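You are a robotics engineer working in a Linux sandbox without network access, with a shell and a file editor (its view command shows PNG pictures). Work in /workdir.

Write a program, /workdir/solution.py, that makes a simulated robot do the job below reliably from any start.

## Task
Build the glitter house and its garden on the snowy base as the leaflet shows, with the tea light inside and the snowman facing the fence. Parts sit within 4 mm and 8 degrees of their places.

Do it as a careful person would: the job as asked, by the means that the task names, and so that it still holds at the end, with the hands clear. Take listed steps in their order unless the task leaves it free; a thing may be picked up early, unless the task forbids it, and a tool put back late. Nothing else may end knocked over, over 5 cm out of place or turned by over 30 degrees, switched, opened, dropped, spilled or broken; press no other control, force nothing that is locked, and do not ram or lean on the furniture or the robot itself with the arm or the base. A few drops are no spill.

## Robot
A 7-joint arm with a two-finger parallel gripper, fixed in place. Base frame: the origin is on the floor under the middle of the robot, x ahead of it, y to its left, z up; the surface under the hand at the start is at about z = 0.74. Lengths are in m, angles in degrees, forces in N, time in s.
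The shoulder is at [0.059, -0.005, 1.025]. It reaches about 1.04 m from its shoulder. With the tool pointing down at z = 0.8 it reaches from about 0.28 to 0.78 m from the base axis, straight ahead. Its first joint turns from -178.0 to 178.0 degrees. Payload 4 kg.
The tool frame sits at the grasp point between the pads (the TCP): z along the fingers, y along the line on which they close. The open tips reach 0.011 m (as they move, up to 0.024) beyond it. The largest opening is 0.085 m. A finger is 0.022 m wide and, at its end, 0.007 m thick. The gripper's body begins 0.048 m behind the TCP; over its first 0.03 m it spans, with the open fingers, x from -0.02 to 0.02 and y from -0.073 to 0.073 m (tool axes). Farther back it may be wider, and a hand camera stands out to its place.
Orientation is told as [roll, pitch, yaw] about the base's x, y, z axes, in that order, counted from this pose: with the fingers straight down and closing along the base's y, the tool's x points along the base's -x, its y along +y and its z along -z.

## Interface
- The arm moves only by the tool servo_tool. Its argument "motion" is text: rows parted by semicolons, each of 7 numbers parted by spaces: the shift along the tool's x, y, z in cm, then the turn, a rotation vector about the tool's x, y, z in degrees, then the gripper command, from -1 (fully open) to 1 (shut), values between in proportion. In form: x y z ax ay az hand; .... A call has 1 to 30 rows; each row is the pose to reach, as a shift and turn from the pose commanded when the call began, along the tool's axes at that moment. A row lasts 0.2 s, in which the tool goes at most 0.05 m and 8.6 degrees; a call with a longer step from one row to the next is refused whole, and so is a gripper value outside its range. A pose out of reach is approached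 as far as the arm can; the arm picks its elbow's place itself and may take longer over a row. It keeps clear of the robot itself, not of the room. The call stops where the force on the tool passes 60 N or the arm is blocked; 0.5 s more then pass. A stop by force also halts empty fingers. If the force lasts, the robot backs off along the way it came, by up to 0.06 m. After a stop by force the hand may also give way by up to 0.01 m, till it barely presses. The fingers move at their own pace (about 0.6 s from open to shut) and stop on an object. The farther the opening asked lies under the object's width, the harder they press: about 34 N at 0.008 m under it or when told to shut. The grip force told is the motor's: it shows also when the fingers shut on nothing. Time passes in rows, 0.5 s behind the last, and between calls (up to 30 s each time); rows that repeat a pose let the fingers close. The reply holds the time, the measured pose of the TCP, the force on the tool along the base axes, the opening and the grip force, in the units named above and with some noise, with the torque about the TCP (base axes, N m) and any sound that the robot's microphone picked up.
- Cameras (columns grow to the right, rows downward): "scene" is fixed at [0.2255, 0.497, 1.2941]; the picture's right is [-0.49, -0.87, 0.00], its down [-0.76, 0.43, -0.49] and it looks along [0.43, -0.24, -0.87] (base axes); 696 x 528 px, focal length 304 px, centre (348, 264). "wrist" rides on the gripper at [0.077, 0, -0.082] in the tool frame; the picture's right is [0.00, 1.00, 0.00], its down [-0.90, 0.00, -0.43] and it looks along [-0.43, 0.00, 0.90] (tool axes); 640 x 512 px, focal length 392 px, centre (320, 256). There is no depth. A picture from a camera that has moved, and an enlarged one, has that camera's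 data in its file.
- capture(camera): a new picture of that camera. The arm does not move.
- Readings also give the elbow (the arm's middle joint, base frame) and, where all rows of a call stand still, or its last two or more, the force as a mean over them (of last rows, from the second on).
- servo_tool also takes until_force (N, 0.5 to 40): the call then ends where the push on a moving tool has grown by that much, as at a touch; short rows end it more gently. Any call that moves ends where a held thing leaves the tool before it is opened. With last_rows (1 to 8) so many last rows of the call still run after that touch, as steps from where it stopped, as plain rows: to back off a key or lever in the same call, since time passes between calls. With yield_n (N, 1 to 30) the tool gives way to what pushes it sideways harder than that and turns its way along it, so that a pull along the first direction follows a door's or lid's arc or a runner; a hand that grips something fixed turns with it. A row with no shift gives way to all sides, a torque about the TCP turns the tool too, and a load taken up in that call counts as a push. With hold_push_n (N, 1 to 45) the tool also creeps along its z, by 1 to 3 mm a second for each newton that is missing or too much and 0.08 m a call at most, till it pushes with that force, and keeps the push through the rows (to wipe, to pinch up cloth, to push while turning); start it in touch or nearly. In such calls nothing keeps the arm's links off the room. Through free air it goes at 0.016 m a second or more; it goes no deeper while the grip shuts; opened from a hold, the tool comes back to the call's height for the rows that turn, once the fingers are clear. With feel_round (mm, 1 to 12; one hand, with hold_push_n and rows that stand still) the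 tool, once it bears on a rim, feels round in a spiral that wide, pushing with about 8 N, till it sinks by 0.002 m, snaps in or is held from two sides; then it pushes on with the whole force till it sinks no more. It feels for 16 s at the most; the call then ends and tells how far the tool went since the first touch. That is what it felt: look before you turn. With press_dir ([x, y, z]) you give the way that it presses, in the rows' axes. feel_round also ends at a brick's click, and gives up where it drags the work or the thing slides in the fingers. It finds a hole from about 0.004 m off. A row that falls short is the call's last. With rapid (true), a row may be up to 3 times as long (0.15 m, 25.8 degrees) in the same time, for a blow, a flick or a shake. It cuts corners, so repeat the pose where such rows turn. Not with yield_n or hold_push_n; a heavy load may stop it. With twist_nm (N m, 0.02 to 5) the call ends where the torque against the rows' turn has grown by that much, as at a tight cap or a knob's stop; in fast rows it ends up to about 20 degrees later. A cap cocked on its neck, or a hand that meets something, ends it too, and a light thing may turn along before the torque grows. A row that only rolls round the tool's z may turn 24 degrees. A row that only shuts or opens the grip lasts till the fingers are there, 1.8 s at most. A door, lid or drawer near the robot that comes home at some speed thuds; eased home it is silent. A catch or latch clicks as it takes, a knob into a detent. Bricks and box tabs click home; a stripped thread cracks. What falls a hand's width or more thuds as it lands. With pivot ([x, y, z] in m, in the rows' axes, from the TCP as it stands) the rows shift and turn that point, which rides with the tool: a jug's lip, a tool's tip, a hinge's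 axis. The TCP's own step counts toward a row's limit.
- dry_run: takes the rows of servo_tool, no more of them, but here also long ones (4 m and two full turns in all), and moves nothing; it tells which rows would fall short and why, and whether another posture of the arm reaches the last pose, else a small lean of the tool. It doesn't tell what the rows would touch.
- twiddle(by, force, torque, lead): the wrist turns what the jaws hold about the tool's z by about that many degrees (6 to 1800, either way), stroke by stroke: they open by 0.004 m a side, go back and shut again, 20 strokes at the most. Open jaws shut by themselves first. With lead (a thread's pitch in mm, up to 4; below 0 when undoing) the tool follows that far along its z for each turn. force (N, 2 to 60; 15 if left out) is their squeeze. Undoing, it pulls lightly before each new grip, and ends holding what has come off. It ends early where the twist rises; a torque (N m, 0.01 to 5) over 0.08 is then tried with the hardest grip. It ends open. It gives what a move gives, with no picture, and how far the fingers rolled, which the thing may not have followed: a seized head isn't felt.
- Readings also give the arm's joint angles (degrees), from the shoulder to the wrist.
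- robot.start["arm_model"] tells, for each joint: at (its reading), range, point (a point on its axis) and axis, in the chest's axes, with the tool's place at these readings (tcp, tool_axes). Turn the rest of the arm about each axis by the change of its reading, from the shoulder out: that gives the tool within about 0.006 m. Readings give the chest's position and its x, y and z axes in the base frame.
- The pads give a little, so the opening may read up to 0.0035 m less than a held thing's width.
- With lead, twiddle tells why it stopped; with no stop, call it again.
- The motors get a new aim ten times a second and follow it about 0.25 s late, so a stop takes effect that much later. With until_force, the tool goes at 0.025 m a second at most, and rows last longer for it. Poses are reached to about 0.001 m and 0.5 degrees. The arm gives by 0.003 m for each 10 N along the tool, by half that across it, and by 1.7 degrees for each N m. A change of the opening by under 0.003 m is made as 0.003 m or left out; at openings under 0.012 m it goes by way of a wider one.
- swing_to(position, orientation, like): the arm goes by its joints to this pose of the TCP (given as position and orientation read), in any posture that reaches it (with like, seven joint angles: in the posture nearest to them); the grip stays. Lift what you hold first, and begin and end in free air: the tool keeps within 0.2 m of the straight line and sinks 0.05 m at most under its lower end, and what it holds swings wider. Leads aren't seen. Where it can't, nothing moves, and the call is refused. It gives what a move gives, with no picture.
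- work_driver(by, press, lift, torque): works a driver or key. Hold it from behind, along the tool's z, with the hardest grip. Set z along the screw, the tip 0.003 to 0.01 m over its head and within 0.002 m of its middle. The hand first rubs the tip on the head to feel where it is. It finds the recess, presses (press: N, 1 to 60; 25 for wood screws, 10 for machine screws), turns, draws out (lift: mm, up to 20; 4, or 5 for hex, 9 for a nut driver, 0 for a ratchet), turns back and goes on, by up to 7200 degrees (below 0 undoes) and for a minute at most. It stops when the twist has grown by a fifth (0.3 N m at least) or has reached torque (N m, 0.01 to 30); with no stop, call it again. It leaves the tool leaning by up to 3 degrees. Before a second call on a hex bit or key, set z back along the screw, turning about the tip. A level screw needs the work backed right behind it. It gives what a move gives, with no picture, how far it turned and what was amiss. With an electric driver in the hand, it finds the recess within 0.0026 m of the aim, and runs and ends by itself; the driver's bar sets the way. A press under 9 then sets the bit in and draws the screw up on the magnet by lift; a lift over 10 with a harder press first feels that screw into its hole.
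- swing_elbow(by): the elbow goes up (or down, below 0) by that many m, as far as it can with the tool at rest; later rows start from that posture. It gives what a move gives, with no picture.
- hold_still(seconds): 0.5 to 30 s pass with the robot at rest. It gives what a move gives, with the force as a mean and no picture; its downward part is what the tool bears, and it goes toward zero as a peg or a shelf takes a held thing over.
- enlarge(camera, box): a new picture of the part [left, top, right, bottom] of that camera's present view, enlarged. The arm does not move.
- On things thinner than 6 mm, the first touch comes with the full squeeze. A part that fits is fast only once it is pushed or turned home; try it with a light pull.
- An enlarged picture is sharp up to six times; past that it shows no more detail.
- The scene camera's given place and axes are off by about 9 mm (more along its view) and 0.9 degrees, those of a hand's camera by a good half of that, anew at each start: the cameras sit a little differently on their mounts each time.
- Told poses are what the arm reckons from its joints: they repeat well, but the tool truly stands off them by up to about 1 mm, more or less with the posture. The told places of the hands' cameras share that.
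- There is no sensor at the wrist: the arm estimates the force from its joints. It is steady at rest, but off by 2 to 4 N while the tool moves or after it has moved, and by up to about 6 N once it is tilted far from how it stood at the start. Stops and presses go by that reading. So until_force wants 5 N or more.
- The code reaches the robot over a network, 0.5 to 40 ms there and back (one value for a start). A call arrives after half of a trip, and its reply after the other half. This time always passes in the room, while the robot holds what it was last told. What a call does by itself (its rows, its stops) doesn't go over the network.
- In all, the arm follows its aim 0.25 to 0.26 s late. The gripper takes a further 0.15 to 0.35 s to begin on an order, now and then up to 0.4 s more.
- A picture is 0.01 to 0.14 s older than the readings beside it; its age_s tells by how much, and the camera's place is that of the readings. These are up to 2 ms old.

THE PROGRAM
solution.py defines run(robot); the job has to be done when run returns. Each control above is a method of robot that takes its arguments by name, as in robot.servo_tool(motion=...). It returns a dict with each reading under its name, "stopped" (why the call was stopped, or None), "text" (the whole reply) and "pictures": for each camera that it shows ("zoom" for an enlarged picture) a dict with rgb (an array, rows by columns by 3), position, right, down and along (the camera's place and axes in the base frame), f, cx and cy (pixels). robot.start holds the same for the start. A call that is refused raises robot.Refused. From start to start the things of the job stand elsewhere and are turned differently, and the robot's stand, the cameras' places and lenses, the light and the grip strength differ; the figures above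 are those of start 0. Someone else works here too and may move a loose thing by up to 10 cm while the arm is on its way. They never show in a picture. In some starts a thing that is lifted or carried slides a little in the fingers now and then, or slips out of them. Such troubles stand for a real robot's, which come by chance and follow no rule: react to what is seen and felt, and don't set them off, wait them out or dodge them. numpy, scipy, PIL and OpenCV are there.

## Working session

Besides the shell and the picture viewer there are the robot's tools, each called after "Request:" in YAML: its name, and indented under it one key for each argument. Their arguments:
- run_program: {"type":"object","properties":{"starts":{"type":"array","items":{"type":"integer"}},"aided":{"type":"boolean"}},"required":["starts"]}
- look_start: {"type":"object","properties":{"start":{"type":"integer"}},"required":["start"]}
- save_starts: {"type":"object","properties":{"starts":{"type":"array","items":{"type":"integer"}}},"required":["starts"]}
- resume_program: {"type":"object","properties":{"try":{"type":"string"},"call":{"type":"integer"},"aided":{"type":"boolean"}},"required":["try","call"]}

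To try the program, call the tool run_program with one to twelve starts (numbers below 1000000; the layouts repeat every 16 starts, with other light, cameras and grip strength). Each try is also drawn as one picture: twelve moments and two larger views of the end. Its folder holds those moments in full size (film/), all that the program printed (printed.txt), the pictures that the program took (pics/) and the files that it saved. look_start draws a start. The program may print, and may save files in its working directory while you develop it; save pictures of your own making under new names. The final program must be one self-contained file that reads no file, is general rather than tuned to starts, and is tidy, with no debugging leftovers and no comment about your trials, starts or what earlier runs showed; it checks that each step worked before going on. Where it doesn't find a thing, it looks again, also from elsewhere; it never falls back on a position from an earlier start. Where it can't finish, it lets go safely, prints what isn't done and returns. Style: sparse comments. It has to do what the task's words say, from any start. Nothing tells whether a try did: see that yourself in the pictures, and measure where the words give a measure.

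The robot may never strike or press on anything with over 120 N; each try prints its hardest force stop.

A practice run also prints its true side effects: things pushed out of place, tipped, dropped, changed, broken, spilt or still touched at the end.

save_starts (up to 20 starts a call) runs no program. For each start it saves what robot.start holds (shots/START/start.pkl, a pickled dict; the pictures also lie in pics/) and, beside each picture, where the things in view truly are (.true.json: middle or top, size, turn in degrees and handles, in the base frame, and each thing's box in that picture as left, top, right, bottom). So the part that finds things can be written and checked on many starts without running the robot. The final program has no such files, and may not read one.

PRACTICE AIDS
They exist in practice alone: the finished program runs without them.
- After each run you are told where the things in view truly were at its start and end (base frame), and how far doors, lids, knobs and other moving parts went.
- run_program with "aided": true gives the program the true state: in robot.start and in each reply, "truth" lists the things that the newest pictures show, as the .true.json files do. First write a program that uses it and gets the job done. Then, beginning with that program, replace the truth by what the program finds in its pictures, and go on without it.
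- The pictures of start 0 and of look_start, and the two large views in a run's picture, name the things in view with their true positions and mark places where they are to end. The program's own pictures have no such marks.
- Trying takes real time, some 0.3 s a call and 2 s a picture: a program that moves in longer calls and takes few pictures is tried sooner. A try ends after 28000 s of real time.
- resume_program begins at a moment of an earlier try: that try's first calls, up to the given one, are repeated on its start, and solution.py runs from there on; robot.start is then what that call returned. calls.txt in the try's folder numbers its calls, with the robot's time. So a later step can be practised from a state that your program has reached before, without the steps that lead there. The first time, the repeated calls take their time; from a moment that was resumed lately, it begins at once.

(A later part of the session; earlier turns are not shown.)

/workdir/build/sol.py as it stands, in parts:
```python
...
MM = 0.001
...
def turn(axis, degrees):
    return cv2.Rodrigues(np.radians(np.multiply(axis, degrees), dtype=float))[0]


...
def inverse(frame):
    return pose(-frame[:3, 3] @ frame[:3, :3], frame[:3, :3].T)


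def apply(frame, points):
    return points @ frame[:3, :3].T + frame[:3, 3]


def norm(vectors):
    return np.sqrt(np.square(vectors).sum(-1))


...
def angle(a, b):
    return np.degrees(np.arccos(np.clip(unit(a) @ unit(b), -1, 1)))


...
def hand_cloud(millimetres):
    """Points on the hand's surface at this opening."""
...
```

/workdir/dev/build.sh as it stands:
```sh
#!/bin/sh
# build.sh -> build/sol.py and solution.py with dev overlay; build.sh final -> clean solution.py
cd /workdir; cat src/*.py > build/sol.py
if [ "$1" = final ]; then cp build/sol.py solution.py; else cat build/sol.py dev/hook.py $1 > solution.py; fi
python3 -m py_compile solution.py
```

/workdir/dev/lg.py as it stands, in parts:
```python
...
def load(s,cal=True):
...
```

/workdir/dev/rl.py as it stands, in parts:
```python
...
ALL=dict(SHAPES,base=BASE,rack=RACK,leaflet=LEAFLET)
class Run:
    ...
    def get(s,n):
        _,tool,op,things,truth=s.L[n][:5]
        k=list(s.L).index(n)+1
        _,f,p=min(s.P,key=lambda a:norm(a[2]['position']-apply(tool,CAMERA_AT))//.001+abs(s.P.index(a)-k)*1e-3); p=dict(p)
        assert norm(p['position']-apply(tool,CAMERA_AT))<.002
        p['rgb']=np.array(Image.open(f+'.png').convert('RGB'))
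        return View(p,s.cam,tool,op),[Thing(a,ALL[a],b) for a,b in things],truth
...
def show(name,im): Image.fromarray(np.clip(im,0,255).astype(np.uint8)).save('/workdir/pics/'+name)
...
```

```bash
cd /workdir/dev; cat mv.py; python3 - <<'EOF'
import pickle,numpy as np
C=pickle.load(open('/workdir/runs/027_start243/calls.pkl','rb'))
last=None
for n,k,o,tr,_ in C:
    if tr:
        r=[u for u in tr if u['name']=='red roof']; b=[u for u in tr if u['name']=='snowy base']
        if r and n>200:
            v=(tuple(r[0]['centre']),r[0]['yaw'],tuple(b[0]['centre']) if b else None)
            if v[:2]!=last: print(n,k,v,o['position'],o['contact_force'])
            last=v[:2]
EOF
sed -n '/^lamp post #441/,/ASIDE gold/p' /workdir/runs/027_start243/dev.txt | cut -c1-140
```

```text
from rl import *
import glob
for d in sorted(glob.glob(f'/workdir/runs/{sys.argv[1]}*')):
    try: C=pickle.load(open(d+'/calls.pkl','rb'))
    except Exception: continue
    print(os.path.basename(d)); last={}; p=None; held=-9
    for n,k,r,T,_ in C:
        p0=p; p=np.array(r['position']) if r['position'] else p
        if (r['finger_force'] or 0)>3: held=n; hp=p
        out=[]
        for u in T or []:
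            nm=NAMES.get(u['name'],u['name'])
            if nm in('fence','low wall') or 'leaflet' in nm: continue
            if nm in last:
                m,v,mine=last[nm]; dd=norm(np.subtract(u['centre'],v['centre']))
                if dd>.008 and not mine and not(n-held<3 and norm(u['centre']-hp)<.06): out.append(f"{nm} {dd*1000:.0f}mm {wrap(u['yaw']-v['yaw']):.0f}deg t{u['tilt']} (since #{m}) tool {(p-v['centre'])*1000//1} from {(p0-v['centre'])*1000//1}")
            last[nm]=(n,u,n-held<3 and norm(u['centre']-hp)<.07)
        if out: print(f'  #{n}','held' if n-held<2 else '',' | '.join(o if i==0 or o[:4] in('base','rack') else ' '.join(o.split()[:3]) for i,o in enumerate(out))[:230])
201 capture ((0.66, 0.242, 0.774), -150.0, (0.518, 0.397, 0.749)) None None
215 servo_tool ((0.66, 0.241, 0.797), -150.0, (0.518, 0.397, 0.749)) [0.6601, 0.2415, 0.8368] [-0.3, -0.6, -2.4]
216 servo_tool ((0.547, 0.397, 0.889), -64.0, (0.518, 0.397, 0.749)) [0.5465, 0.3958, 0.928] [0.5, -0.5, -2.6]
217 servo_tool ((0.517, 0.436, 0.888), -42.0, (0.518, 0.397, 0.749)) [0.5176, 0.434, 0.9273] [-0.9, 0.8, -1.3]
219 servo_tool ((0.52, 0.435, 0.887), -43.0, (0.518, 0.397, 0.749)) [0.5197, 0.4335, 0.9262] [0.9, -0.8, -0.1]
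220 servo_tool ((0.519, 0.435, 0.888), -43.0, (0.518, 0.397, 0.749)) [0.5185, 0.434, 0.9273] [0.5, -1.0, -1.0]
221 servo_tool ((0.519, 0.434, 0.85), -42.0, (0.518, 0.397, 0.749)) [0.5194, 0.433, 0.8893] [0.2, -0.7, -0.8]
223 servo_tool ((0.519, 0.436, 0.844), -43.0, (0.518, 0.397, 0.749)) [0.5187, 0.4348, 0.8834] [0.9, 0.4, 0.4]
224 servo_tool ((0.519, 0.434, 0.845), -43.0, (0.518, 0.397, 0.749)) [0.5193, 0.433, 0.8847] [-1.1, -0.8, -2.0]
225 servo_tool ((0.52, 0.435, 0.83), -43.0, (0.518, 0.397, 0.749)) [0.5198, 0.4343, 0.8696] [-0.2, 1.1, 0.1]
471 servo_tool ((0.521, 0.436, 0.83), -43.0, (0.518, 0.397, 0.749)) [0.4428, 0.4456, 0.8211] [-0.5, 0.6, -0.8]
512 servo_tool ((0.52, 0.437, 0.83), -43.0, (0.518, 0.397, 0.749)) [0.5212, 0.4368, 0.87] [-0.8, -0.2, -1.5]
513 servo_tool ((0.52, 0.437, 0.835), -43.0, (0.518, 0.397, 0.749)) [0.521, 0.4367, 0.8748] [0.5, -0.4, -1.3]
514 servo_tool ((0.518, 0.435, 0.888), -42.0, (0.518, 0.397, 0.749)) [0.5195, 0.4352, 0.9271] [0.5, 0.3, -2.5]
516 servo_tool ((0.519, 0.435, 0.888), -43.0, (0.518, 0.397, 0.749)) [0.5195, 0.4351, 0.927] [0.3, 1.3, -2.7]
517 servo_tool ((0.519, 0.434, 0.849), -43.0, (0.518, 0.397, 0.749)) [0.52, 0.4339, 0.8881] [0.3, 0.3, -0.6]
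519 servo_tool ((0.52, 0.435, 0.845), -43.0, (0.518, 0.397, 0.749)) [0.5205, 0.4349, 0.8843] [1.4, 1.5, -2.1]
520 servo_tool ((0.518, 0.434, 0.843), -42.0, (0.518, 0.397, 0.749)) [0.5191, 0.434, 0.8824] [1.0, 0.6, -1.5]
521 servo_tool ((0.519, 0.435, 0.83), -43.0, (0.518, 0.397, 0.749)) [0.5203, 0.4347, 0.8698] [0.6, 0.3, -0.1]
lamp post #441 t=756 q 0.74 lean 0  to stand [1.1 -0.1 1.6] yaw 0.0 tilt 0.0/0
   close True q 0.75 10.6/15.6/15.6 15.7N [1.2 -0.3 1.6] yaw 0.0 tilt 0.0/0
   load #449 s 0.95/0.95 moved [-0.1 0.3 -0.6] [0.3 0.1 0.0] err [0.3 -0.1 1.2] yaw 0.0 tilt 0.4/1
   load #452 s 0.95/0.95 moved [0.7 -0.4 0.5] [-0.0 -0.5 -0.0] err [0.1 -0.4 1.4] yaw 0.0 tilt 0.2/0
   in #452 lean 0 off 1.0 0.2
lamp post #456 t=781 q 0.84 lean 0  to seat [-0.0 -0.4 0.6] yaw 0.0 tilt 0.0/0
   close True q 0.81 10.6/15.6/15.6 16.5N [-0.4 -0.3 0.6] yaw 0.0 tilt 0.0/1
   load #465 s 0.93/0.93 moved [0.4 1.0 0.3] [0.7 -0.3 0.0] err [0.0 0.8 0.2] yaw 0.0 tilt 0.8/1
   load #469 s 0.96/0.96 moved [0.1 0.4 -0.1] [0.3 -0.1 0.0] err [-0.0 -0.0 0.6] yaw 0.0 tilt 0.2/0
   load #472 s 0.95/0.95 moved [0.2 -0.5 -0.5] [-0.1 -0.1 -0.0] err [0.0 0.7 0.3] yaw 0.0 tilt 0.1/0
   in #472 lean 1 off 1.6 0.1
   sits True q 0.84 [-0.0 -0.1 1.6] yaw 0.0 tilt 0.0/0
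   amiss ['roof']
     find roof #495 0s 0.92 [0.1 0.3 0.9] yaw 0.0 tilt 0.2/0
     find roof #504 0s 0.96 [0.0 0.4 0.7] yaw 0.0 tilt 0.3/0
   search #504 cpu 3 q 0.96 at [-25 31 90] [0.0 0.4 0.7] yaw 0.0 tilt 0.3/0
inspected #504
roof #507 t=883 q 0.88 lean 0  to seat [-0.1 0.5 0.7] yaw 0.0 tilt 0.3/0
   close True q 0.88 11.0/16.8/16.0 15.7N [1.1 -0.5 0.7] yaw 0.0 tilt 0.3/1
   load #515 s 0.97/0.97 moved [0.7 0.0 0.7] [0.2 -0.6 0.1] err [0.8 -0.3 0.5] yaw -0.6 tilt 0.6/1
   load #518 s 0.97/0.97 moved [0.2 -0.1 -0.5] [0.1 -0.3 0.0] err [0.4 -0.3 0.0] yaw -0.1 tilt 0.4/0
   load #522 s 0.97/0.97 moved [0.2 -0.3 0.1] [-0.0 -0.2 -0.0] err [0.4 -0.3 0.8] yaw -0.1 tilt 0.5/0
   in #522 lean 1 off 0.4 0.6
   sits True q 0.90 [0.2 -0.5 0.6] yaw 0.2 tilt 0.0/0
inspected #536
ASIDE gold tree True
```

```bash
cd /workdir/dev; cat > near.py <<'EOF'
# near.py run-prefix: at each insertion/pick, the least distance between the hand model and other things
from rl import *
import glob
from scipy.spatial import cKDTree
for d in sorted(glob.glob(f'/workdir/runs/{sys.argv[1]}*')):
    L=pickle.load(open(d+'/views.pkl','rb'))[0]; out={}
    for n,tool,op,things,truth,load in L:
        if not load: continue
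        for o in (op,op+.008):
            H=hand_cloud(round(o*1000)); P=apply(tool,H)
            for a,f in things:
                if a in('base','rack','leaflet') or norm(f[:3,3]-(tool@load[1])[:3,3])<.001: continue
                D=cKDTree(apply(f,ALL[a].cloud)).query(P,distance_upper_bound=.006)[0]
                if D.min()<.0055 and D.min()<out.get((load[0],a),(9,))[0]: out[load[0],a]=(D.min(),n,o>op,H[D.argmin()]*1000,round(angle(tool[:3,2],-Z)))
    print(d[-12:],*[f'\n   {k} {v[0]*1000:.1f} #{v[1]} open={v[2]} at {v[3]} lean {v[4]}' for k,v in out.items()])
EOF
python3 near.py 027
```

```text
027_start240
027_start241
027_start242
027_start243 
   ('snowman', 'green tree') 5.0 #353 open=True at [ 14.   58.6 -46.7] lean 1
027_start244 
   ('snowman', 'green tree') 4.3 #268 open=True at [-14.  -58.3 -46.5] lean 1
027_start245
```

```bash
cd /workdir/dev; cat > /tmp/n2.py <<'EOF'
import sys; sys.path.insert(0,'/workdir/dev')
from rl import *
from scipy.spatial import cKDTree
R=Run('027_start243')
for n in (378,472):
    _,tool,op,things,truth,load=R.L[n]; D=dict(things); H=hand_cloud(round(op*1000)); P=apply(tool,H)
    d=cKDTree(apply(D['roof'],ALL['roof'].cloud)).query(P)[0]
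    print(n,d.min()*1000,H[d.argmin()]*1000,'roof in tool:',(apply(inverse(tool),apply(D['roof'],np.array([[0,-39,46],[-42,-39,0],[-8,-8,68]])*MM))*1000).round())
C=pickle.load(open(R.d+'/calls.pkl','rb'))
for n,k,o,tr,_ in C[464:476]:
    r=[(u['centre'],u['yaw']) for u in tr or [] if u['name'] in('red roof','snowy base')]
    print(n,k,o['position'],o['contact_force'],o['opening'],r)
show('a.png',np.hstack([R.get(469)[0].rgb,R.get(472)[0].rgb]))
EOF
python3 /tmp/n2.py
```

```text
378 9.941724628670748 [-11.   12.2  24.3] roof in tool: [[ -63.   83.  -22.]
 [-105.   83.   24.]
 [ -71.   52.  -43.]]
472 10.695993866641015 [ 11.  -10.3  24.3] roof in tool: [[ 64. -83. -20.]
 [106. -82.  26.]
 [ 72. -52. -42.]]
465 capture None None None [([0.518, 0.397, 0.749], -43.0), ([0.52, 0.435, 0.83], -43.0)]
466 servo_tool [0.4427, 0.4448, 0.9555] [-0.5, -0.1, -2.4] 0.0156 [([0.518, 0.397, 0.749], -43.0), ([0.52, 0.435, 0.83], -43.0)]
467 servo_tool [0.4431, 0.4458, 0.9544] [0.2, -0.4, -2.7] 0.0156 [([0.518, 0.397, 0.749], -43.0), ([0.52, 0.435, 0.83], -43.0)]
468 servo_tool [0.443, 0.4442, 0.8399] [-0.4, 0.2, -0.5] 0.0156 [([0.518, 0.397, 0.749], -43.0), ([0.52, 0.435, 0.83], -43.0)]
469 capture None None None [([0.518, 0.397, 0.749], -43.0), ([0.52, 0.435, 0.83], -43.0)]
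470 servo_tool [0.4433, 0.4451, 0.8357] [0.2, 0.0, -2.3] 0.0156 [([0.518, 0.397, 0.749], -43.0), ([0.52, 0.435, 0.83], -43.0)]
471 servo_tool [0.4428, 0.4456, 0.8211] [-0.5, 0.6, -0.8] 0.0156 [([0.518, 0.397, 0.749], -43.0), ([0.521, 0.436, 0.83], -43.0)]
472 capture None None None [([0.518, 0.397, 0.749], -43.0), ([0.521, 0.436, 0.83], -43.0)]
473 servo_tool [0.4426, 0.4453, 0.8212] [0.9, 1.3, -0.1] 0.0246 [([0.518, 0.397, 0.749], -43.0), ([0.521, 0.436, 0.83], -43.0)]
474 servo_tool [0.4426, 0.4448, 0.8579] [0.1, -0.6, -1.9] 0.0246 [([0.518, 0.397, 0.749], -43.0), ([0.521, 0.436, 0.83], -43.0)]
475 capture None None None [([0.518, 0.397, 0.749], -43.0), ([0.521, 0.436, 0.83], -43.0)]
476 servo_tool [0.448, 0.4464, 0.8716] [0.3, -0.1, -1.6] 0.0246 [([0.518, 0.397, 0.749], -43.0), ([0.521, 0.436, 0.83], -43.0)]
```

View /workdir/pics/a.png

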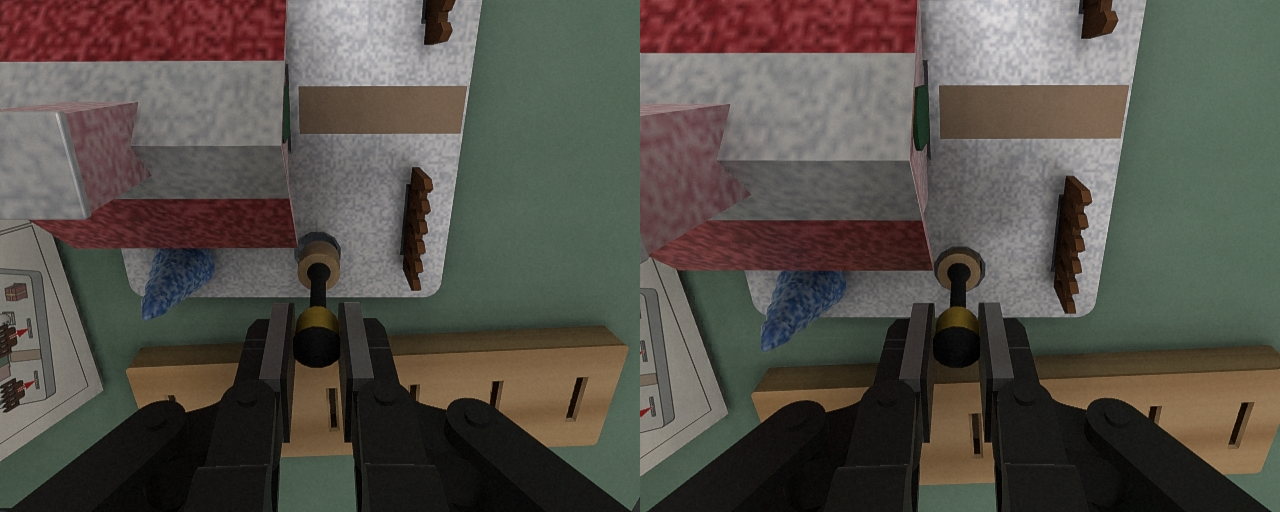

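```bash
cd /workdir/dev; cat > roofs.py <<'EOF'
from rl import *
import glob
for d in sorted(glob.glob('/workdir/runs/02[0-9]*')+glob.glob('/workdir/runs/03*')):
    try: C=pickle.load(open(d+'/calls.pkl','rb'))
    except Exception: continue
    o=[]
    for n,k,r,T,_ in C:
        D={u['name']:u for u in T or []}
        if 'red roof' in D and 'snowy base' in D and abs(D['red roof']['centre'][2]-.83)<.0015 and (r['finger_force'] or 0)<3:
            b=D['snowy base']; v=(np.subtract(D['red roof']['centre'],b['centre'])@turn(Z,b['yaw']))[:2]*1000-(-25,28)
            if norm(v)<8 and (not o or norm(v-o[-1][1])>.9): o.append((n,v))
    print(d[-12:],' '.join(f'#{n}{v}' for n,v in o[:7]))
EOF
python3 roofs.py
```

```text
020_start208 #156[0.1 0.7] #276[1.5 0.6]
020_start209 #153[0.4 1.3] #177[-0.3  0.6] #307[0.4 1.3]
020_start210 #156[-0.3 -0.9]
020_start211 #193[-0.2  0.5] #297[0.5 1.2]
020_start212 #156[-0.1  0.8]
020_start213 #160[0.7 0. ] #260[0.  0.7] #353[0.7 0. ]
021_start214 #361[-0.2 -0.2] #363[-0.7  0.6] #1253[-0.2 -0.2]
021_start215 #269[ 0.5 -0.7] #546[0.4 0.5] #651[ 0.9 -0.3]
021_start218 #441[ 0.5 -0.3]
021_start221 
022_start230 #156[0.8 0.6] #157[0.3 1.5] #257[0.4 0.5]
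022_start231 #152[-0.1  1.4] #250[0.4 0.5]
022_start234 #159[1.2 0.4] #160[ 0.5 -0.3] #289[-0.2  0.5]
022_start237 #199[-0.8  1.5]
022_start238 #156[-0.5  0.3]
022_start239 #158[0.  0.7]
023_start224 #319[-0.6  1.4]
023_start227 
023_start233 #468[ 1. -5.] #510[ 0. -0.]
023_start236 
024_start225 #293[-1.   1.2] #294[-0.3  0.6]
024_start226 #366[ 0.3 -1.7] #367[ 0.5 -0.3] #415[-0.3 -0.9] #466[-1.  -0.2]
024_start227 #363[-0.1  1.9] #364[-0.2  0.5] #461[0.5 1.2]
024_start236 #441[-0.  -0.6]
025_start228 #151[1.3 0.9] #152[0.7 0.2]
025_start229 #203[1.5 0.7] #439[0.7 0. ] #482[0.  0.7] #483[0.7 0. ] #549[0.8 1.4] #650[0.7 0. ]
025_start232 #154[-0.  -1.2] #480[-0.3 -0.1] #547[ 0.5 -0.7]
025_start235 #156[0.1 0.5] #320[-0.8 -0. ] #419[-0.3 -0.9] #529[-0.8 -0. ]
027_start240 #150[0.1 0.7] #151[ 0.7 -0.1] #449[1.5 0.6]
027_start241 #147[-0.2 -0.9] #148[-0.9 -0.2] #310[-0.2 -0.9] #388[-0.3  0.6]
027_start242 #165[-1.1 -1.6] #390[-0.3 -0.9]
027_start243 #226[0.5 1.2] #472[0.6 2.6] #522[-0.2  0.5]
027_start244 #149[-0.7  0.1] #150[-0.  -0.6] #440[-0.7  0.1]
027_start245 #156[0.  0.7] #157[-0.7  0. ] #280[0.  0.7] #402[-0.7  1.4]
```

```bash
cd /workdir; dev/build.sh
```

```text
(no output)
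```

Request:
run_program:
  starts: [246,247,248,249,250,251,252,253]
  aided: true

```text
start 246: the program ran to its end; ended at 782 s after 447 calls; force stops 0; side effects: none; picture: runs/028_start246/film.png
truly, at the start (base frame, m): snowy base middle [0.488, 0.464, 0.749], turned -31.0 degrees; picket fence middle [0.208, 0.558, 0.765], turned -40.0 degrees; picket fence middle [0.237, 0.593, 0.765], turned -40.0 degrees; low wall middle [0.267, 0.629, 0.774], turned -40.0 degrees; low wall middle [0.296, 0.664, 0.774], turned -40.0 degrees; door gable middle [0.326, 0.7, 0.792], turned -40.0 degrees; window gable middle [0.355, 0.735, 0.792], turned -40.0 degrees; battery tea light middle [0.481, 0.261, 0.76], turned -158.0 degrees; green tree middle [0.339, 0.378, 0.785], turned -80.0 degrees; gold tree middle [0.691, 0.236, 0.777], turned -91.0 degrees; blue tree middle [0.237, 0.45, 0.77], turned 47.0 degrees; snowman figure middle [0.586, 0.247, 0.77], turned 115.0 degrees; model lamp post middle [0.418, 0.323, 0.775], turned 32.0 degrees; tiny present middle [0.575, 0.317, 0.754], turned -148.0 degrees; red roof middle [0.684, 0.365, 0.774], turned -47.0 degrees; white snowman panel middle [0.674, 0.066, 0.793], turned -45.0 degrees
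truly, at the end (base frame, m): snowy base middle [0.488, 0.465, 0.749], turned -31.0 degrees; picket fence middle [0.477, 0.404, 0.765], turned -31.0 degrees; picket fence middle [0.397, 0.451, 0.765], turned -31.0 degrees; low wall middle [0.455, 0.517, 0.774], turned -120.0 degrees; door gable middle [0.466, 0.475, 0.792], turned -30.0 degrees; green tree middle [0.561, 0.477, 0.791], turned 58.0 degrees; gold tree middle [0.568, 0.427, 0.783], turned -95.0 degrees; blue tree middle [0.432, 0.551, 0.776], turned 16.0 degrees; snowman figure middle [0.513, 0.429, 0.776], turned -32.0 degrees; model lamp post middle [0.405, 0.496, 0.781], turned 2.0 degrees; tiny present middle [0.537, 0.378, 0.76], turned 150.0 degrees; red roof middle [0.481, 0.501, 0.83], turned -30.0 degrees; glitter house leaflet middle [0.659, 0.615, 0.873], turned -47.0 degrees; wall stand middle [0.28, 0.645, 0.749], turned -40.0 degrees
roof: it slipped out of the fingers
gold tree: it slipped out of the fingers
The house and its garden are built.

start 247: the program ran to its end; ended at 602 s after 363 calls; force stops 0; side effects: none; picture: runs/028_start247/film.png
truly, at the start (base frame, m): snowy base middle [0.435, 0.452, 0.749], turned -30.0 degrees; picket fence middle [0.151, 0.533, 0.765], turned -58.0 degrees; picket fence middle [0.19, 0.558, 0.765], turned -58.0 degrees; low wall middle [0.229, 0.582, 0.774], turned -58.0 degrees; low wall middle [0.268, 0.606, 0.774], turned -58.0 degrees; door gable middle [0.307, 0.631, 0.792], turned -58.0 degrees; window gable middle [0.346, 0.655, 0.792], turned -58.0 degrees; battery tea light middle [0.363, 0.262, 0.76], turned -88.0 degrees; green tree middle [0.614, 0.378, 0.785], turned 36.0 degrees; gold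 tree middle [0.496, 0.154, 0.777], turned -83.0 degrees; blue tree middle [0.654, 0.311, 0.77], turned 34.0 degrees; snowman figure middle [0.53, 0.242, 0.77], turned -48.0 degrees; model lamp post middle [0.571, 0.111, 0.775], turned 8.0 degrees; tiny present middle [0.483, 0.272, 0.754], turned -14.0 degrees; red roof middle [0.744, 0.368, 0.774], turned 141.0 degrees; teal forest panel middle [0.686, 0.078, 0.793], turned -45.0 degrees
truly, at the end (base frame, m): snowy base middle [0.435, 0.452, 0.749], turned -30.0 degrees; picket fence middle [0.424, 0.391, 0.765], turned -30.0 degrees; picket fence middle [0.343, 0.439, 0.765], turned -31.0 degrees; low wall middle [0.401, 0.505, 0.774], turned -120.0 degrees; door gable middle [0.412, 0.463, 0.792], turned -30.0 degrees; green tree middle [0.507, 0.465, 0.791], turned 51.0 degrees; gold tree middle [0.515, 0.415, 0.783], turned -113.0 degrees; blue tree middle [0.378, 0.539, 0.776], turned 3.0 degrees; snowman figure middle [0.46, 0.416, 0.776], turned -32.0 degrees; model lamp post middle [0.35, 0.483, 0.781], turned -173.0 degrees; tiny present middle [0.483, 0.366, 0.76], turned 60.0 degrees; red roof middle [0.427, 0.49, 0.83], turned 150.0 degrees; glitter house leaflet middle [0.586, 0.63, 0.873], turned -46.0 degrees; wall stand middle [0.249, 0.593, 0.749], turned -58.0 degrees
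The house and its garden are built.

start 248: the program ran to its end; ended at 608 s after 362 calls; force stops 0; side effects: none; picture: runs/028_start248/film.png
truly, at the start (base frame, m): snowy base middle [0.309, 0.338, 0.749], turned 36.0 degrees; picket fence middle [0.124, 0.437, 0.765], turned -57.0 degrees; picket fence middle [0.163, 0.462, 0.765], turned -57.0 degrees; low wall middle [0.202, 0.487, 0.774], turned -57.0 degrees; low wall middle [0.24, 0.512, 0.774], turned -57.0 degrees; door gable middle [0.279, 0.537, 0.792], turned -57.0 degrees; window gable middle [0.317, 0.562, 0.792], turned -57.0 degrees; battery tea light middle [0.507, 0.348, 0.76], turned 154.0 degrees; green tree middle [0.4, 0.21, 0.785], turned -97.0 degrees; gold tree middle [0.349, 0.127, 0.777], turned -123.0 degrees; blue tree middle [0.532, 0.289, 0.77], turned -6.0 degrees; snowman figure middle [0.494, 0.241, 0.77], turned 105.0 degrees; model lamp post middle [0.488, 0.093, 0.775], turned -78.0 degrees; tiny present middle [0.495, 0.14, 0.754], turned 130.0 degrees; red roof middle [0.622, 0.193, 0.774], turned -139.0 degrees; wall stand middle [0.221, 0.499, 0.749], turned -57.0 degrees
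truly, at the end (base frame, m): snowy base middle [0.31, 0.338, 0.749], turned 36.0 degrees; picket fence middle [0.362, 0.305, 0.765], turned -144.0 degrees; picket fence middle [0.286, 0.249, 0.765], turned -143.0 degrees; window gable middle [0.255, 0.371, 0.792], turned 37.0 degrees; green tree middle [0.326, 0.41, 0.791], turned -60.0 degrees; gold tree middle [0.376, 0.397, 0.783], turned -86.0 degrees; blue tree middle [0.208, 0.321, 0.776], turned 46.0 degrees; snowman figure middle [0.352, 0.348, 0.776], turned 35.0 degrees; model lamp post middle [0.248, 0.273, 0.781], turned -26.0 degrees; tiny present middle [0.409, 0.349, 0.76], turned -144.0 degrees; red roof middle [0.273, 0.346, 0.83], turned -144.0 degrees; wall stand middle [0.223, 0.498, 0.749], turned -57.0 degrees; glitter house leaflet middle [0.575, 0.515, 0.873], turned -46.0 degrees
The house and its garden are built.

start 249: the program ran to its end; ended at 660 s after 378 calls; force stops 0; side effects: none; picture: runs/028_start249/film.png
truly, at the start (base frame, m): snowy base middle [0.585, 0.162, 0.749], turned -2.0 degrees; picket fence middle [0.479, 0.326, 0.765], turned -80.0 degrees; picket fence middle [0.524, 0.334, 0.765], turned -80.0 degrees; low wall middle [0.569, 0.342, 0.774], turned -80.0 degrees; low wall middle [0.615, 0.35, 0.774], turned -80.0 degrees; door gable middle [0.66, 0.359, 0.792], turned -80.0 degrees; window gable middle [0.705, 0.367, 0.792], turned -80.0 degrees; battery tea light middle [0.564, -0.141, 0.76], turned -1.0 degrees; green tree middle [0.525, -0.206, 0.785], turned -41.0 degrees; gold tree middle [0.555, -0.028, 0.777], turned 115.0 degrees; blue tree middle [0.653, -0.212, 0.77], turned -36.0 degrees; snowman figure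 middle [0.654, -0.128, 0.77], turned -36.0 degrees; model lamp post middle [0.659, -0.033, 0.775], turned 170.0 degrees; tiny present middle [0.44, -0.211, 0.754], turned 52.0 degrees; red roof middle [0.752, -0.162, 0.774], turned -77.0 degrees; wall stand middle [0.592, 0.346, 0.749], turned -80.0 degrees
truly, at the end (base frame, m): snowy base middle [0.585, 0.162, 0.749], turned -3.0 degrees; picket fence middle [0.604, 0.103, 0.765], turned 177.0 degrees; picket fence middle [0.51, 0.107, 0.765], turned -2.0 degrees; door gable middle [0.56, 0.161, 0.792], turned -3.0 degrees; green tree middle [0.643, 0.207, 0.791], turned 17.0 degrees; gold tree middle [0.674, 0.166, 0.783], turned 128.0 degrees; blue tree middle [0.495, 0.211, 0.776], turned -99.0 degrees; snowman figure middle [0.624, 0.142, 0.776], turned -4.0 degrees; model lamp post middle [0.496, 0.15, 0.781], turned -157.0 degrees; tiny present middle [0.669, 0.108, 0.76], turned -2.0 degrees; red roof middle [0.561, 0.191, 0.83], turned 178.0 degrees; wall stand middle [0.591, 0.346, 0.749], turned -80.0 degrees; glitter house leaflet middle [0.854, 0.143, 0.873], turned -91.0 degrees
The house and its garden are built.

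start 250: the program ran to its end; ended at 621 s after 373 calls; force stops 0; side effects: none; picture: runs/028_start250/film.png
truly, at the start (base frame, m): snowy base middle [0.334, 0.512, 0.749], turned -43.0 degrees; picket fence middle [0.105, 0.628, 0.765], turned -48.0 degrees; low wall middle [0.139, 0.659, 0.774], turned -48.0 degrees; low wall middle [0.174, 0.69, 0.774], turned -48.0 degrees; door gable middle [0.208, 0.721, 0.792], turned -48.0 degrees; window gable middle [0.242, 0.751, 0.792], turned -48.0 degrees; battery tea light middle [0.505, 0.442, 0.76], turned -121.0 degrees; green tree middle [0.45, 0.37, 0.785], turned -168.0 degrees; gold tree middle [0.461, 0.545, 0.777], turned -136.0 degrees; blue tree middle [0.275, 0.383, 0.77], turned 150.0 degrees; snowman figure middle [0.32, 0.343, 0.77], turned 108.0 degrees; model lamp post middle [0.256, 0.327, 0.775], turned -47.0 degrees; tiny present middle [0.486, 0.214, 0.754], turned -110.0 degrees; red roof middle [0.653, 0.46, 0.774], turned 124.0 degrees; wall stand middle [0.156, 0.674, 0.749], turned -48.0 degrees
truly, at the end (base frame, m): snowy base middle [0.333, 0.514, 0.749], turned -43.0 degrees; picket fence middle [0.31, 0.457, 0.765], turned -43.0 degrees; picket fence middle [0.241, 0.522, 0.765], turned -43.0 degrees; low wall middle [0.357, 0.531, 0.774], turned -134.0 degrees; door gable middle [0.314, 0.53, 0.793], turned -43.0 degrees; green tree middle [0.407, 0.511, 0.791], turned -152.0 degrees; gold tree middle [0.403, 0.46, 0.783], turned 180.0 degrees; blue tree middle [0.298, 0.611, 0.776], turned 77.0 degrees; snowman figure middle [0.35, 0.474, 0.776], turned -44.0 degrees; model lamp post middle [0.258, 0.563, 0.781], turned -90.0 degrees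; tiny present middle [0.362, 0.419, 0.76], turned 137.0 degrees; red roof middle [0.335, 0.553, 0.83], turned 137.0 degrees; glitter house leaflet middle [0.495, 0.707, 0.873], turned -42.0 degrees; wall stand middle [0.157, 0.675, 0.749], turned -48.0 degrees
The house and its garden are built.

start 251: the program ran to its end; ended at 614 s after 363 calls; force stops 0; side effects: none; picture: runs/028_start251/film.png
truly, at the start (base frame, m): snowy base middle [0.506, 0.473, 0.749], turned -29.0 degrees; picket fence middle [0.233, 0.531, 0.765], turned -48.0 degrees; picket fence middle [0.267, 0.562, 0.765], turned -48.0 degrees; low wall middle [0.301, 0.593, 0.774], turned -48.0 degrees; low wall middle [0.335, 0.624, 0.774], turned -48.0 degrees; door gable middle [0.369, 0.655, 0.792], turned -48.0 degrees; window gable middle [0.403, 0.686, 0.792], turned -48.0 degrees; battery tea light middle [0.423, 0.295, 0.76], turned 154.0 degrees; green tree middle [0.695, 0.193, 0.785], turned -164.0 degrees; gold tree middle [0.598, 0.183, 0.777], turned -114.0 degrees; blue tree middle [0.522, 0.182, 0.77], turned -46.0 degrees; snowman figure middle [0.498, 0.235, 0.77], turned -165.0 degrees; model lamp post middle [0.391, 0.368, 0.775], turned -7.0 degrees; tiny present middle [0.582, 0.098, 0.754], turned 81.0 degrees; red roof middle [0.718, 0.336, 0.774], turned -51.0 degrees
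truly, at the end (base frame, m): snowy base middle [0.505, 0.473, 0.749], turned -29.0 degrees; picket fence middle [0.497, 0.411, 0.765], turned -29.0 degrees; picket fence middle [0.414, 0.457, 0.765], turned -29.0 degrees; low wall middle [0.471, 0.524, 0.774], turned -119.0 degrees; door gable middle [0.483, 0.483, 0.792], turned -29.0 degrees; green tree middle [0.578, 0.487, 0.791], turned -132.0 degrees; gold tree middle [0.586, 0.437, 0.783], turned 112.0 degrees; blue tree middle [0.447, 0.558, 0.776], turned -89.0 degrees; snowman figure middle [0.532, 0.437, 0.776], turned -28.0 degrees; model lamp post middle [0.421, 0.502, 0.781], turned -36.0 degrees; tiny present middle [0.557, 0.387, 0.76], turned -29.0 degrees; red roof middle [0.497, 0.509, 0.83], turned -28.0 degrees; glitter house leaflet middle [0.678, 0.614, 0.873], turned -44.0 degrees; wall stand middle [0.318, 0.607, 0.749], turned -48.0 degrees
The house and its garden are built.

start 252: the program ran to its end; ended at 622 s after 372 calls; force stops 0; side effects: none; picture: runs/028_start252/film.png
truly, at the start (base frame, m): snowy base middle [0.349, 0.395, 0.749], turned 133.0 degrees; picket fence middle [0.138, 0.492, 0.765], turned -52.0 degrees; picket fence middle [0.174, 0.521, 0.765], turned -52.0 degrees; low wall middle [0.21, 0.549, 0.774], turned -52.0 degrees; low wall middle [0.246, 0.577, 0.774], turned -52.0 degrees; door gable middle [0.283, 0.606, 0.792], turned -52.0 degrees; window gable middle [0.319, 0.634, 0.792], turned -52.0 degrees; battery tea light middle [0.559, 0.415, 0.76], turned -54.0 degrees; green tree middle [0.49, 0.287, 0.785], turned 60.0 degrees; gold tree middle [0.687, 0.265, 0.777], turned 152.0 degrees; blue tree middle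 [0.425, 0.234, 0.77], turned -42.0 degrees; snowman figure middle [0.482, 0.163, 0.77], turned -4.0 degrees; model lamp post middle [0.524, 0.251, 0.775], turned 68.0 degrees; tiny present middle [0.577, 0.165, 0.754], turned 157.0 degrees; red roof middle [0.598, 0.323, 0.774], turned -48.0 degrees; white snowman panel middle [0.639, 0.031, 0.793], turned -45.0 degrees
truly, at the end (base frame, m): snowy base middle [0.349, 0.397, 0.749], turned 133.0 degrees; picket fence middle [0.377, 0.453, 0.765], turned 133.0 degrees; picket fence middle [0.441, 0.384, 0.765], turned -46.0 degrees; green tree middle [0.276, 0.405, 0.791], turned -2.0 degrees; gold tree middle [0.283, 0.456, 0.783], turned -164.0 degrees; blue tree middle [0.379, 0.299, 0.776], turned -30.0 degrees; snowman figure middle [0.335, 0.439, 0.776], turned 132.0 degrees; model lamp post middle [0.422, 0.344, 0.781], turned 81.0 degrees; tiny present middle [0.326, 0.494, 0.76], turned 43.0 degrees; red roof middle [0.346, 0.359, 0.83], turned -47.0 degrees; wall stand middle [0.23, 0.564, 0.749], turned -52.0 degrees; glitter house leaflet middle [0.596, 0.625, 0.873], turned -45.0 degrees
The house and its garden are built.

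start 253: the program ran to its end; ended at 763 s after 382 calls; force stops 0; side effects: none; picture: runs/028_start253/film.png
truly, at the start (base frame, m): snowy base middle [0.418, 0.423, 0.749], turned -47.0 degrees; picket fence middle [0.158, 0.476, 0.765], turned -47.0 degrees; picket fence middle [0.192, 0.507, 0.765], turned -47.0 degrees; low wall middle [0.225, 0.539, 0.774], turned -47.0 degrees; low wall middle [0.259, 0.57, 0.774], turned -47.0 degrees; door gable middle [0.292, 0.602, 0.792], turned -47.0 degrees; window gable middle [0.326, 0.633, 0.792], turned -47.0 degrees; battery tea light middle [0.518, 0.196, 0.76], turned -73.0 degrees; green tree middle [0.54, 0.087, 0.785], turned 2.0 degrees; gold tree middle [0.325, 0.339, 0.777], turned -97.0 degrees; blue tree middle [0.606, 0.215, 0.77], turned 85.0 degrees; snowman figure middle [0.715, 0.257, 0.77], turned -67.0 degrees; model lamp post middle [0.774, 0.34, 0.775], turned 147.0 degrees; tiny present middle [0.502, 0.284, 0.754], turned 26.0 degrees; red roof middle [0.58, 0.328, 0.774], turned -47.0 degrees; white snowman panel middle [0.674, -0.004, 0.793], turned -45.0 degrees
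truly, at the end (base frame, m): snowy base middle [0.417, 0.422, 0.749], turned -46.0 degrees; picket fence middle [0.157, 0.475, 0.765], turned -47.0 degrees; picket fence middle [0.191, 0.506, 0.765], turned -47.0 degrees; low wall middle [0.399, 0.482, 0.774], turned -136.0 degrees; door gable middle [0.398, 0.439, 0.792], turned -45.0 degrees; green tree middle [0.491, 0.415, 0.791], turned 31.0 degrees; gold tree middle [0.484, 0.364, 0.783], turned -144.0 degrees; blue tree middle [0.386, 0.521, 0.776], turned 35.0 degrees; snowman figure middle [0.432, 0.381, 0.776], turned -48.0 degrees; model lamp post middle [0.774, 0.34, 0.775], turned 147.0 degrees; red roof middle [0.42, 0.46, 0.83], turned -46.0 degrees; wall stand middle [0.241, 0.553, 0.749], turned -47.0 degrees; glitter house leaflet middle [0.602, 0.588, 0.873], turned -47.0 degrees
lamp post: the hand has no room or reach to take it
lamp post: the hand has no room or reach to take it
lamp post: the hand has no room or reach to take it
lamp post: the hand has no room or reach to take it
lamp post: the hand has no room or reach to take it
lamp post: the hand has no room or reach to take it
lamp post: the hand has no room or reach to take it
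lamp post: the hand has no room or reach to take it
Stopped: the lamp post could not be put in place
Not in place: lamp post, fence, fence
```

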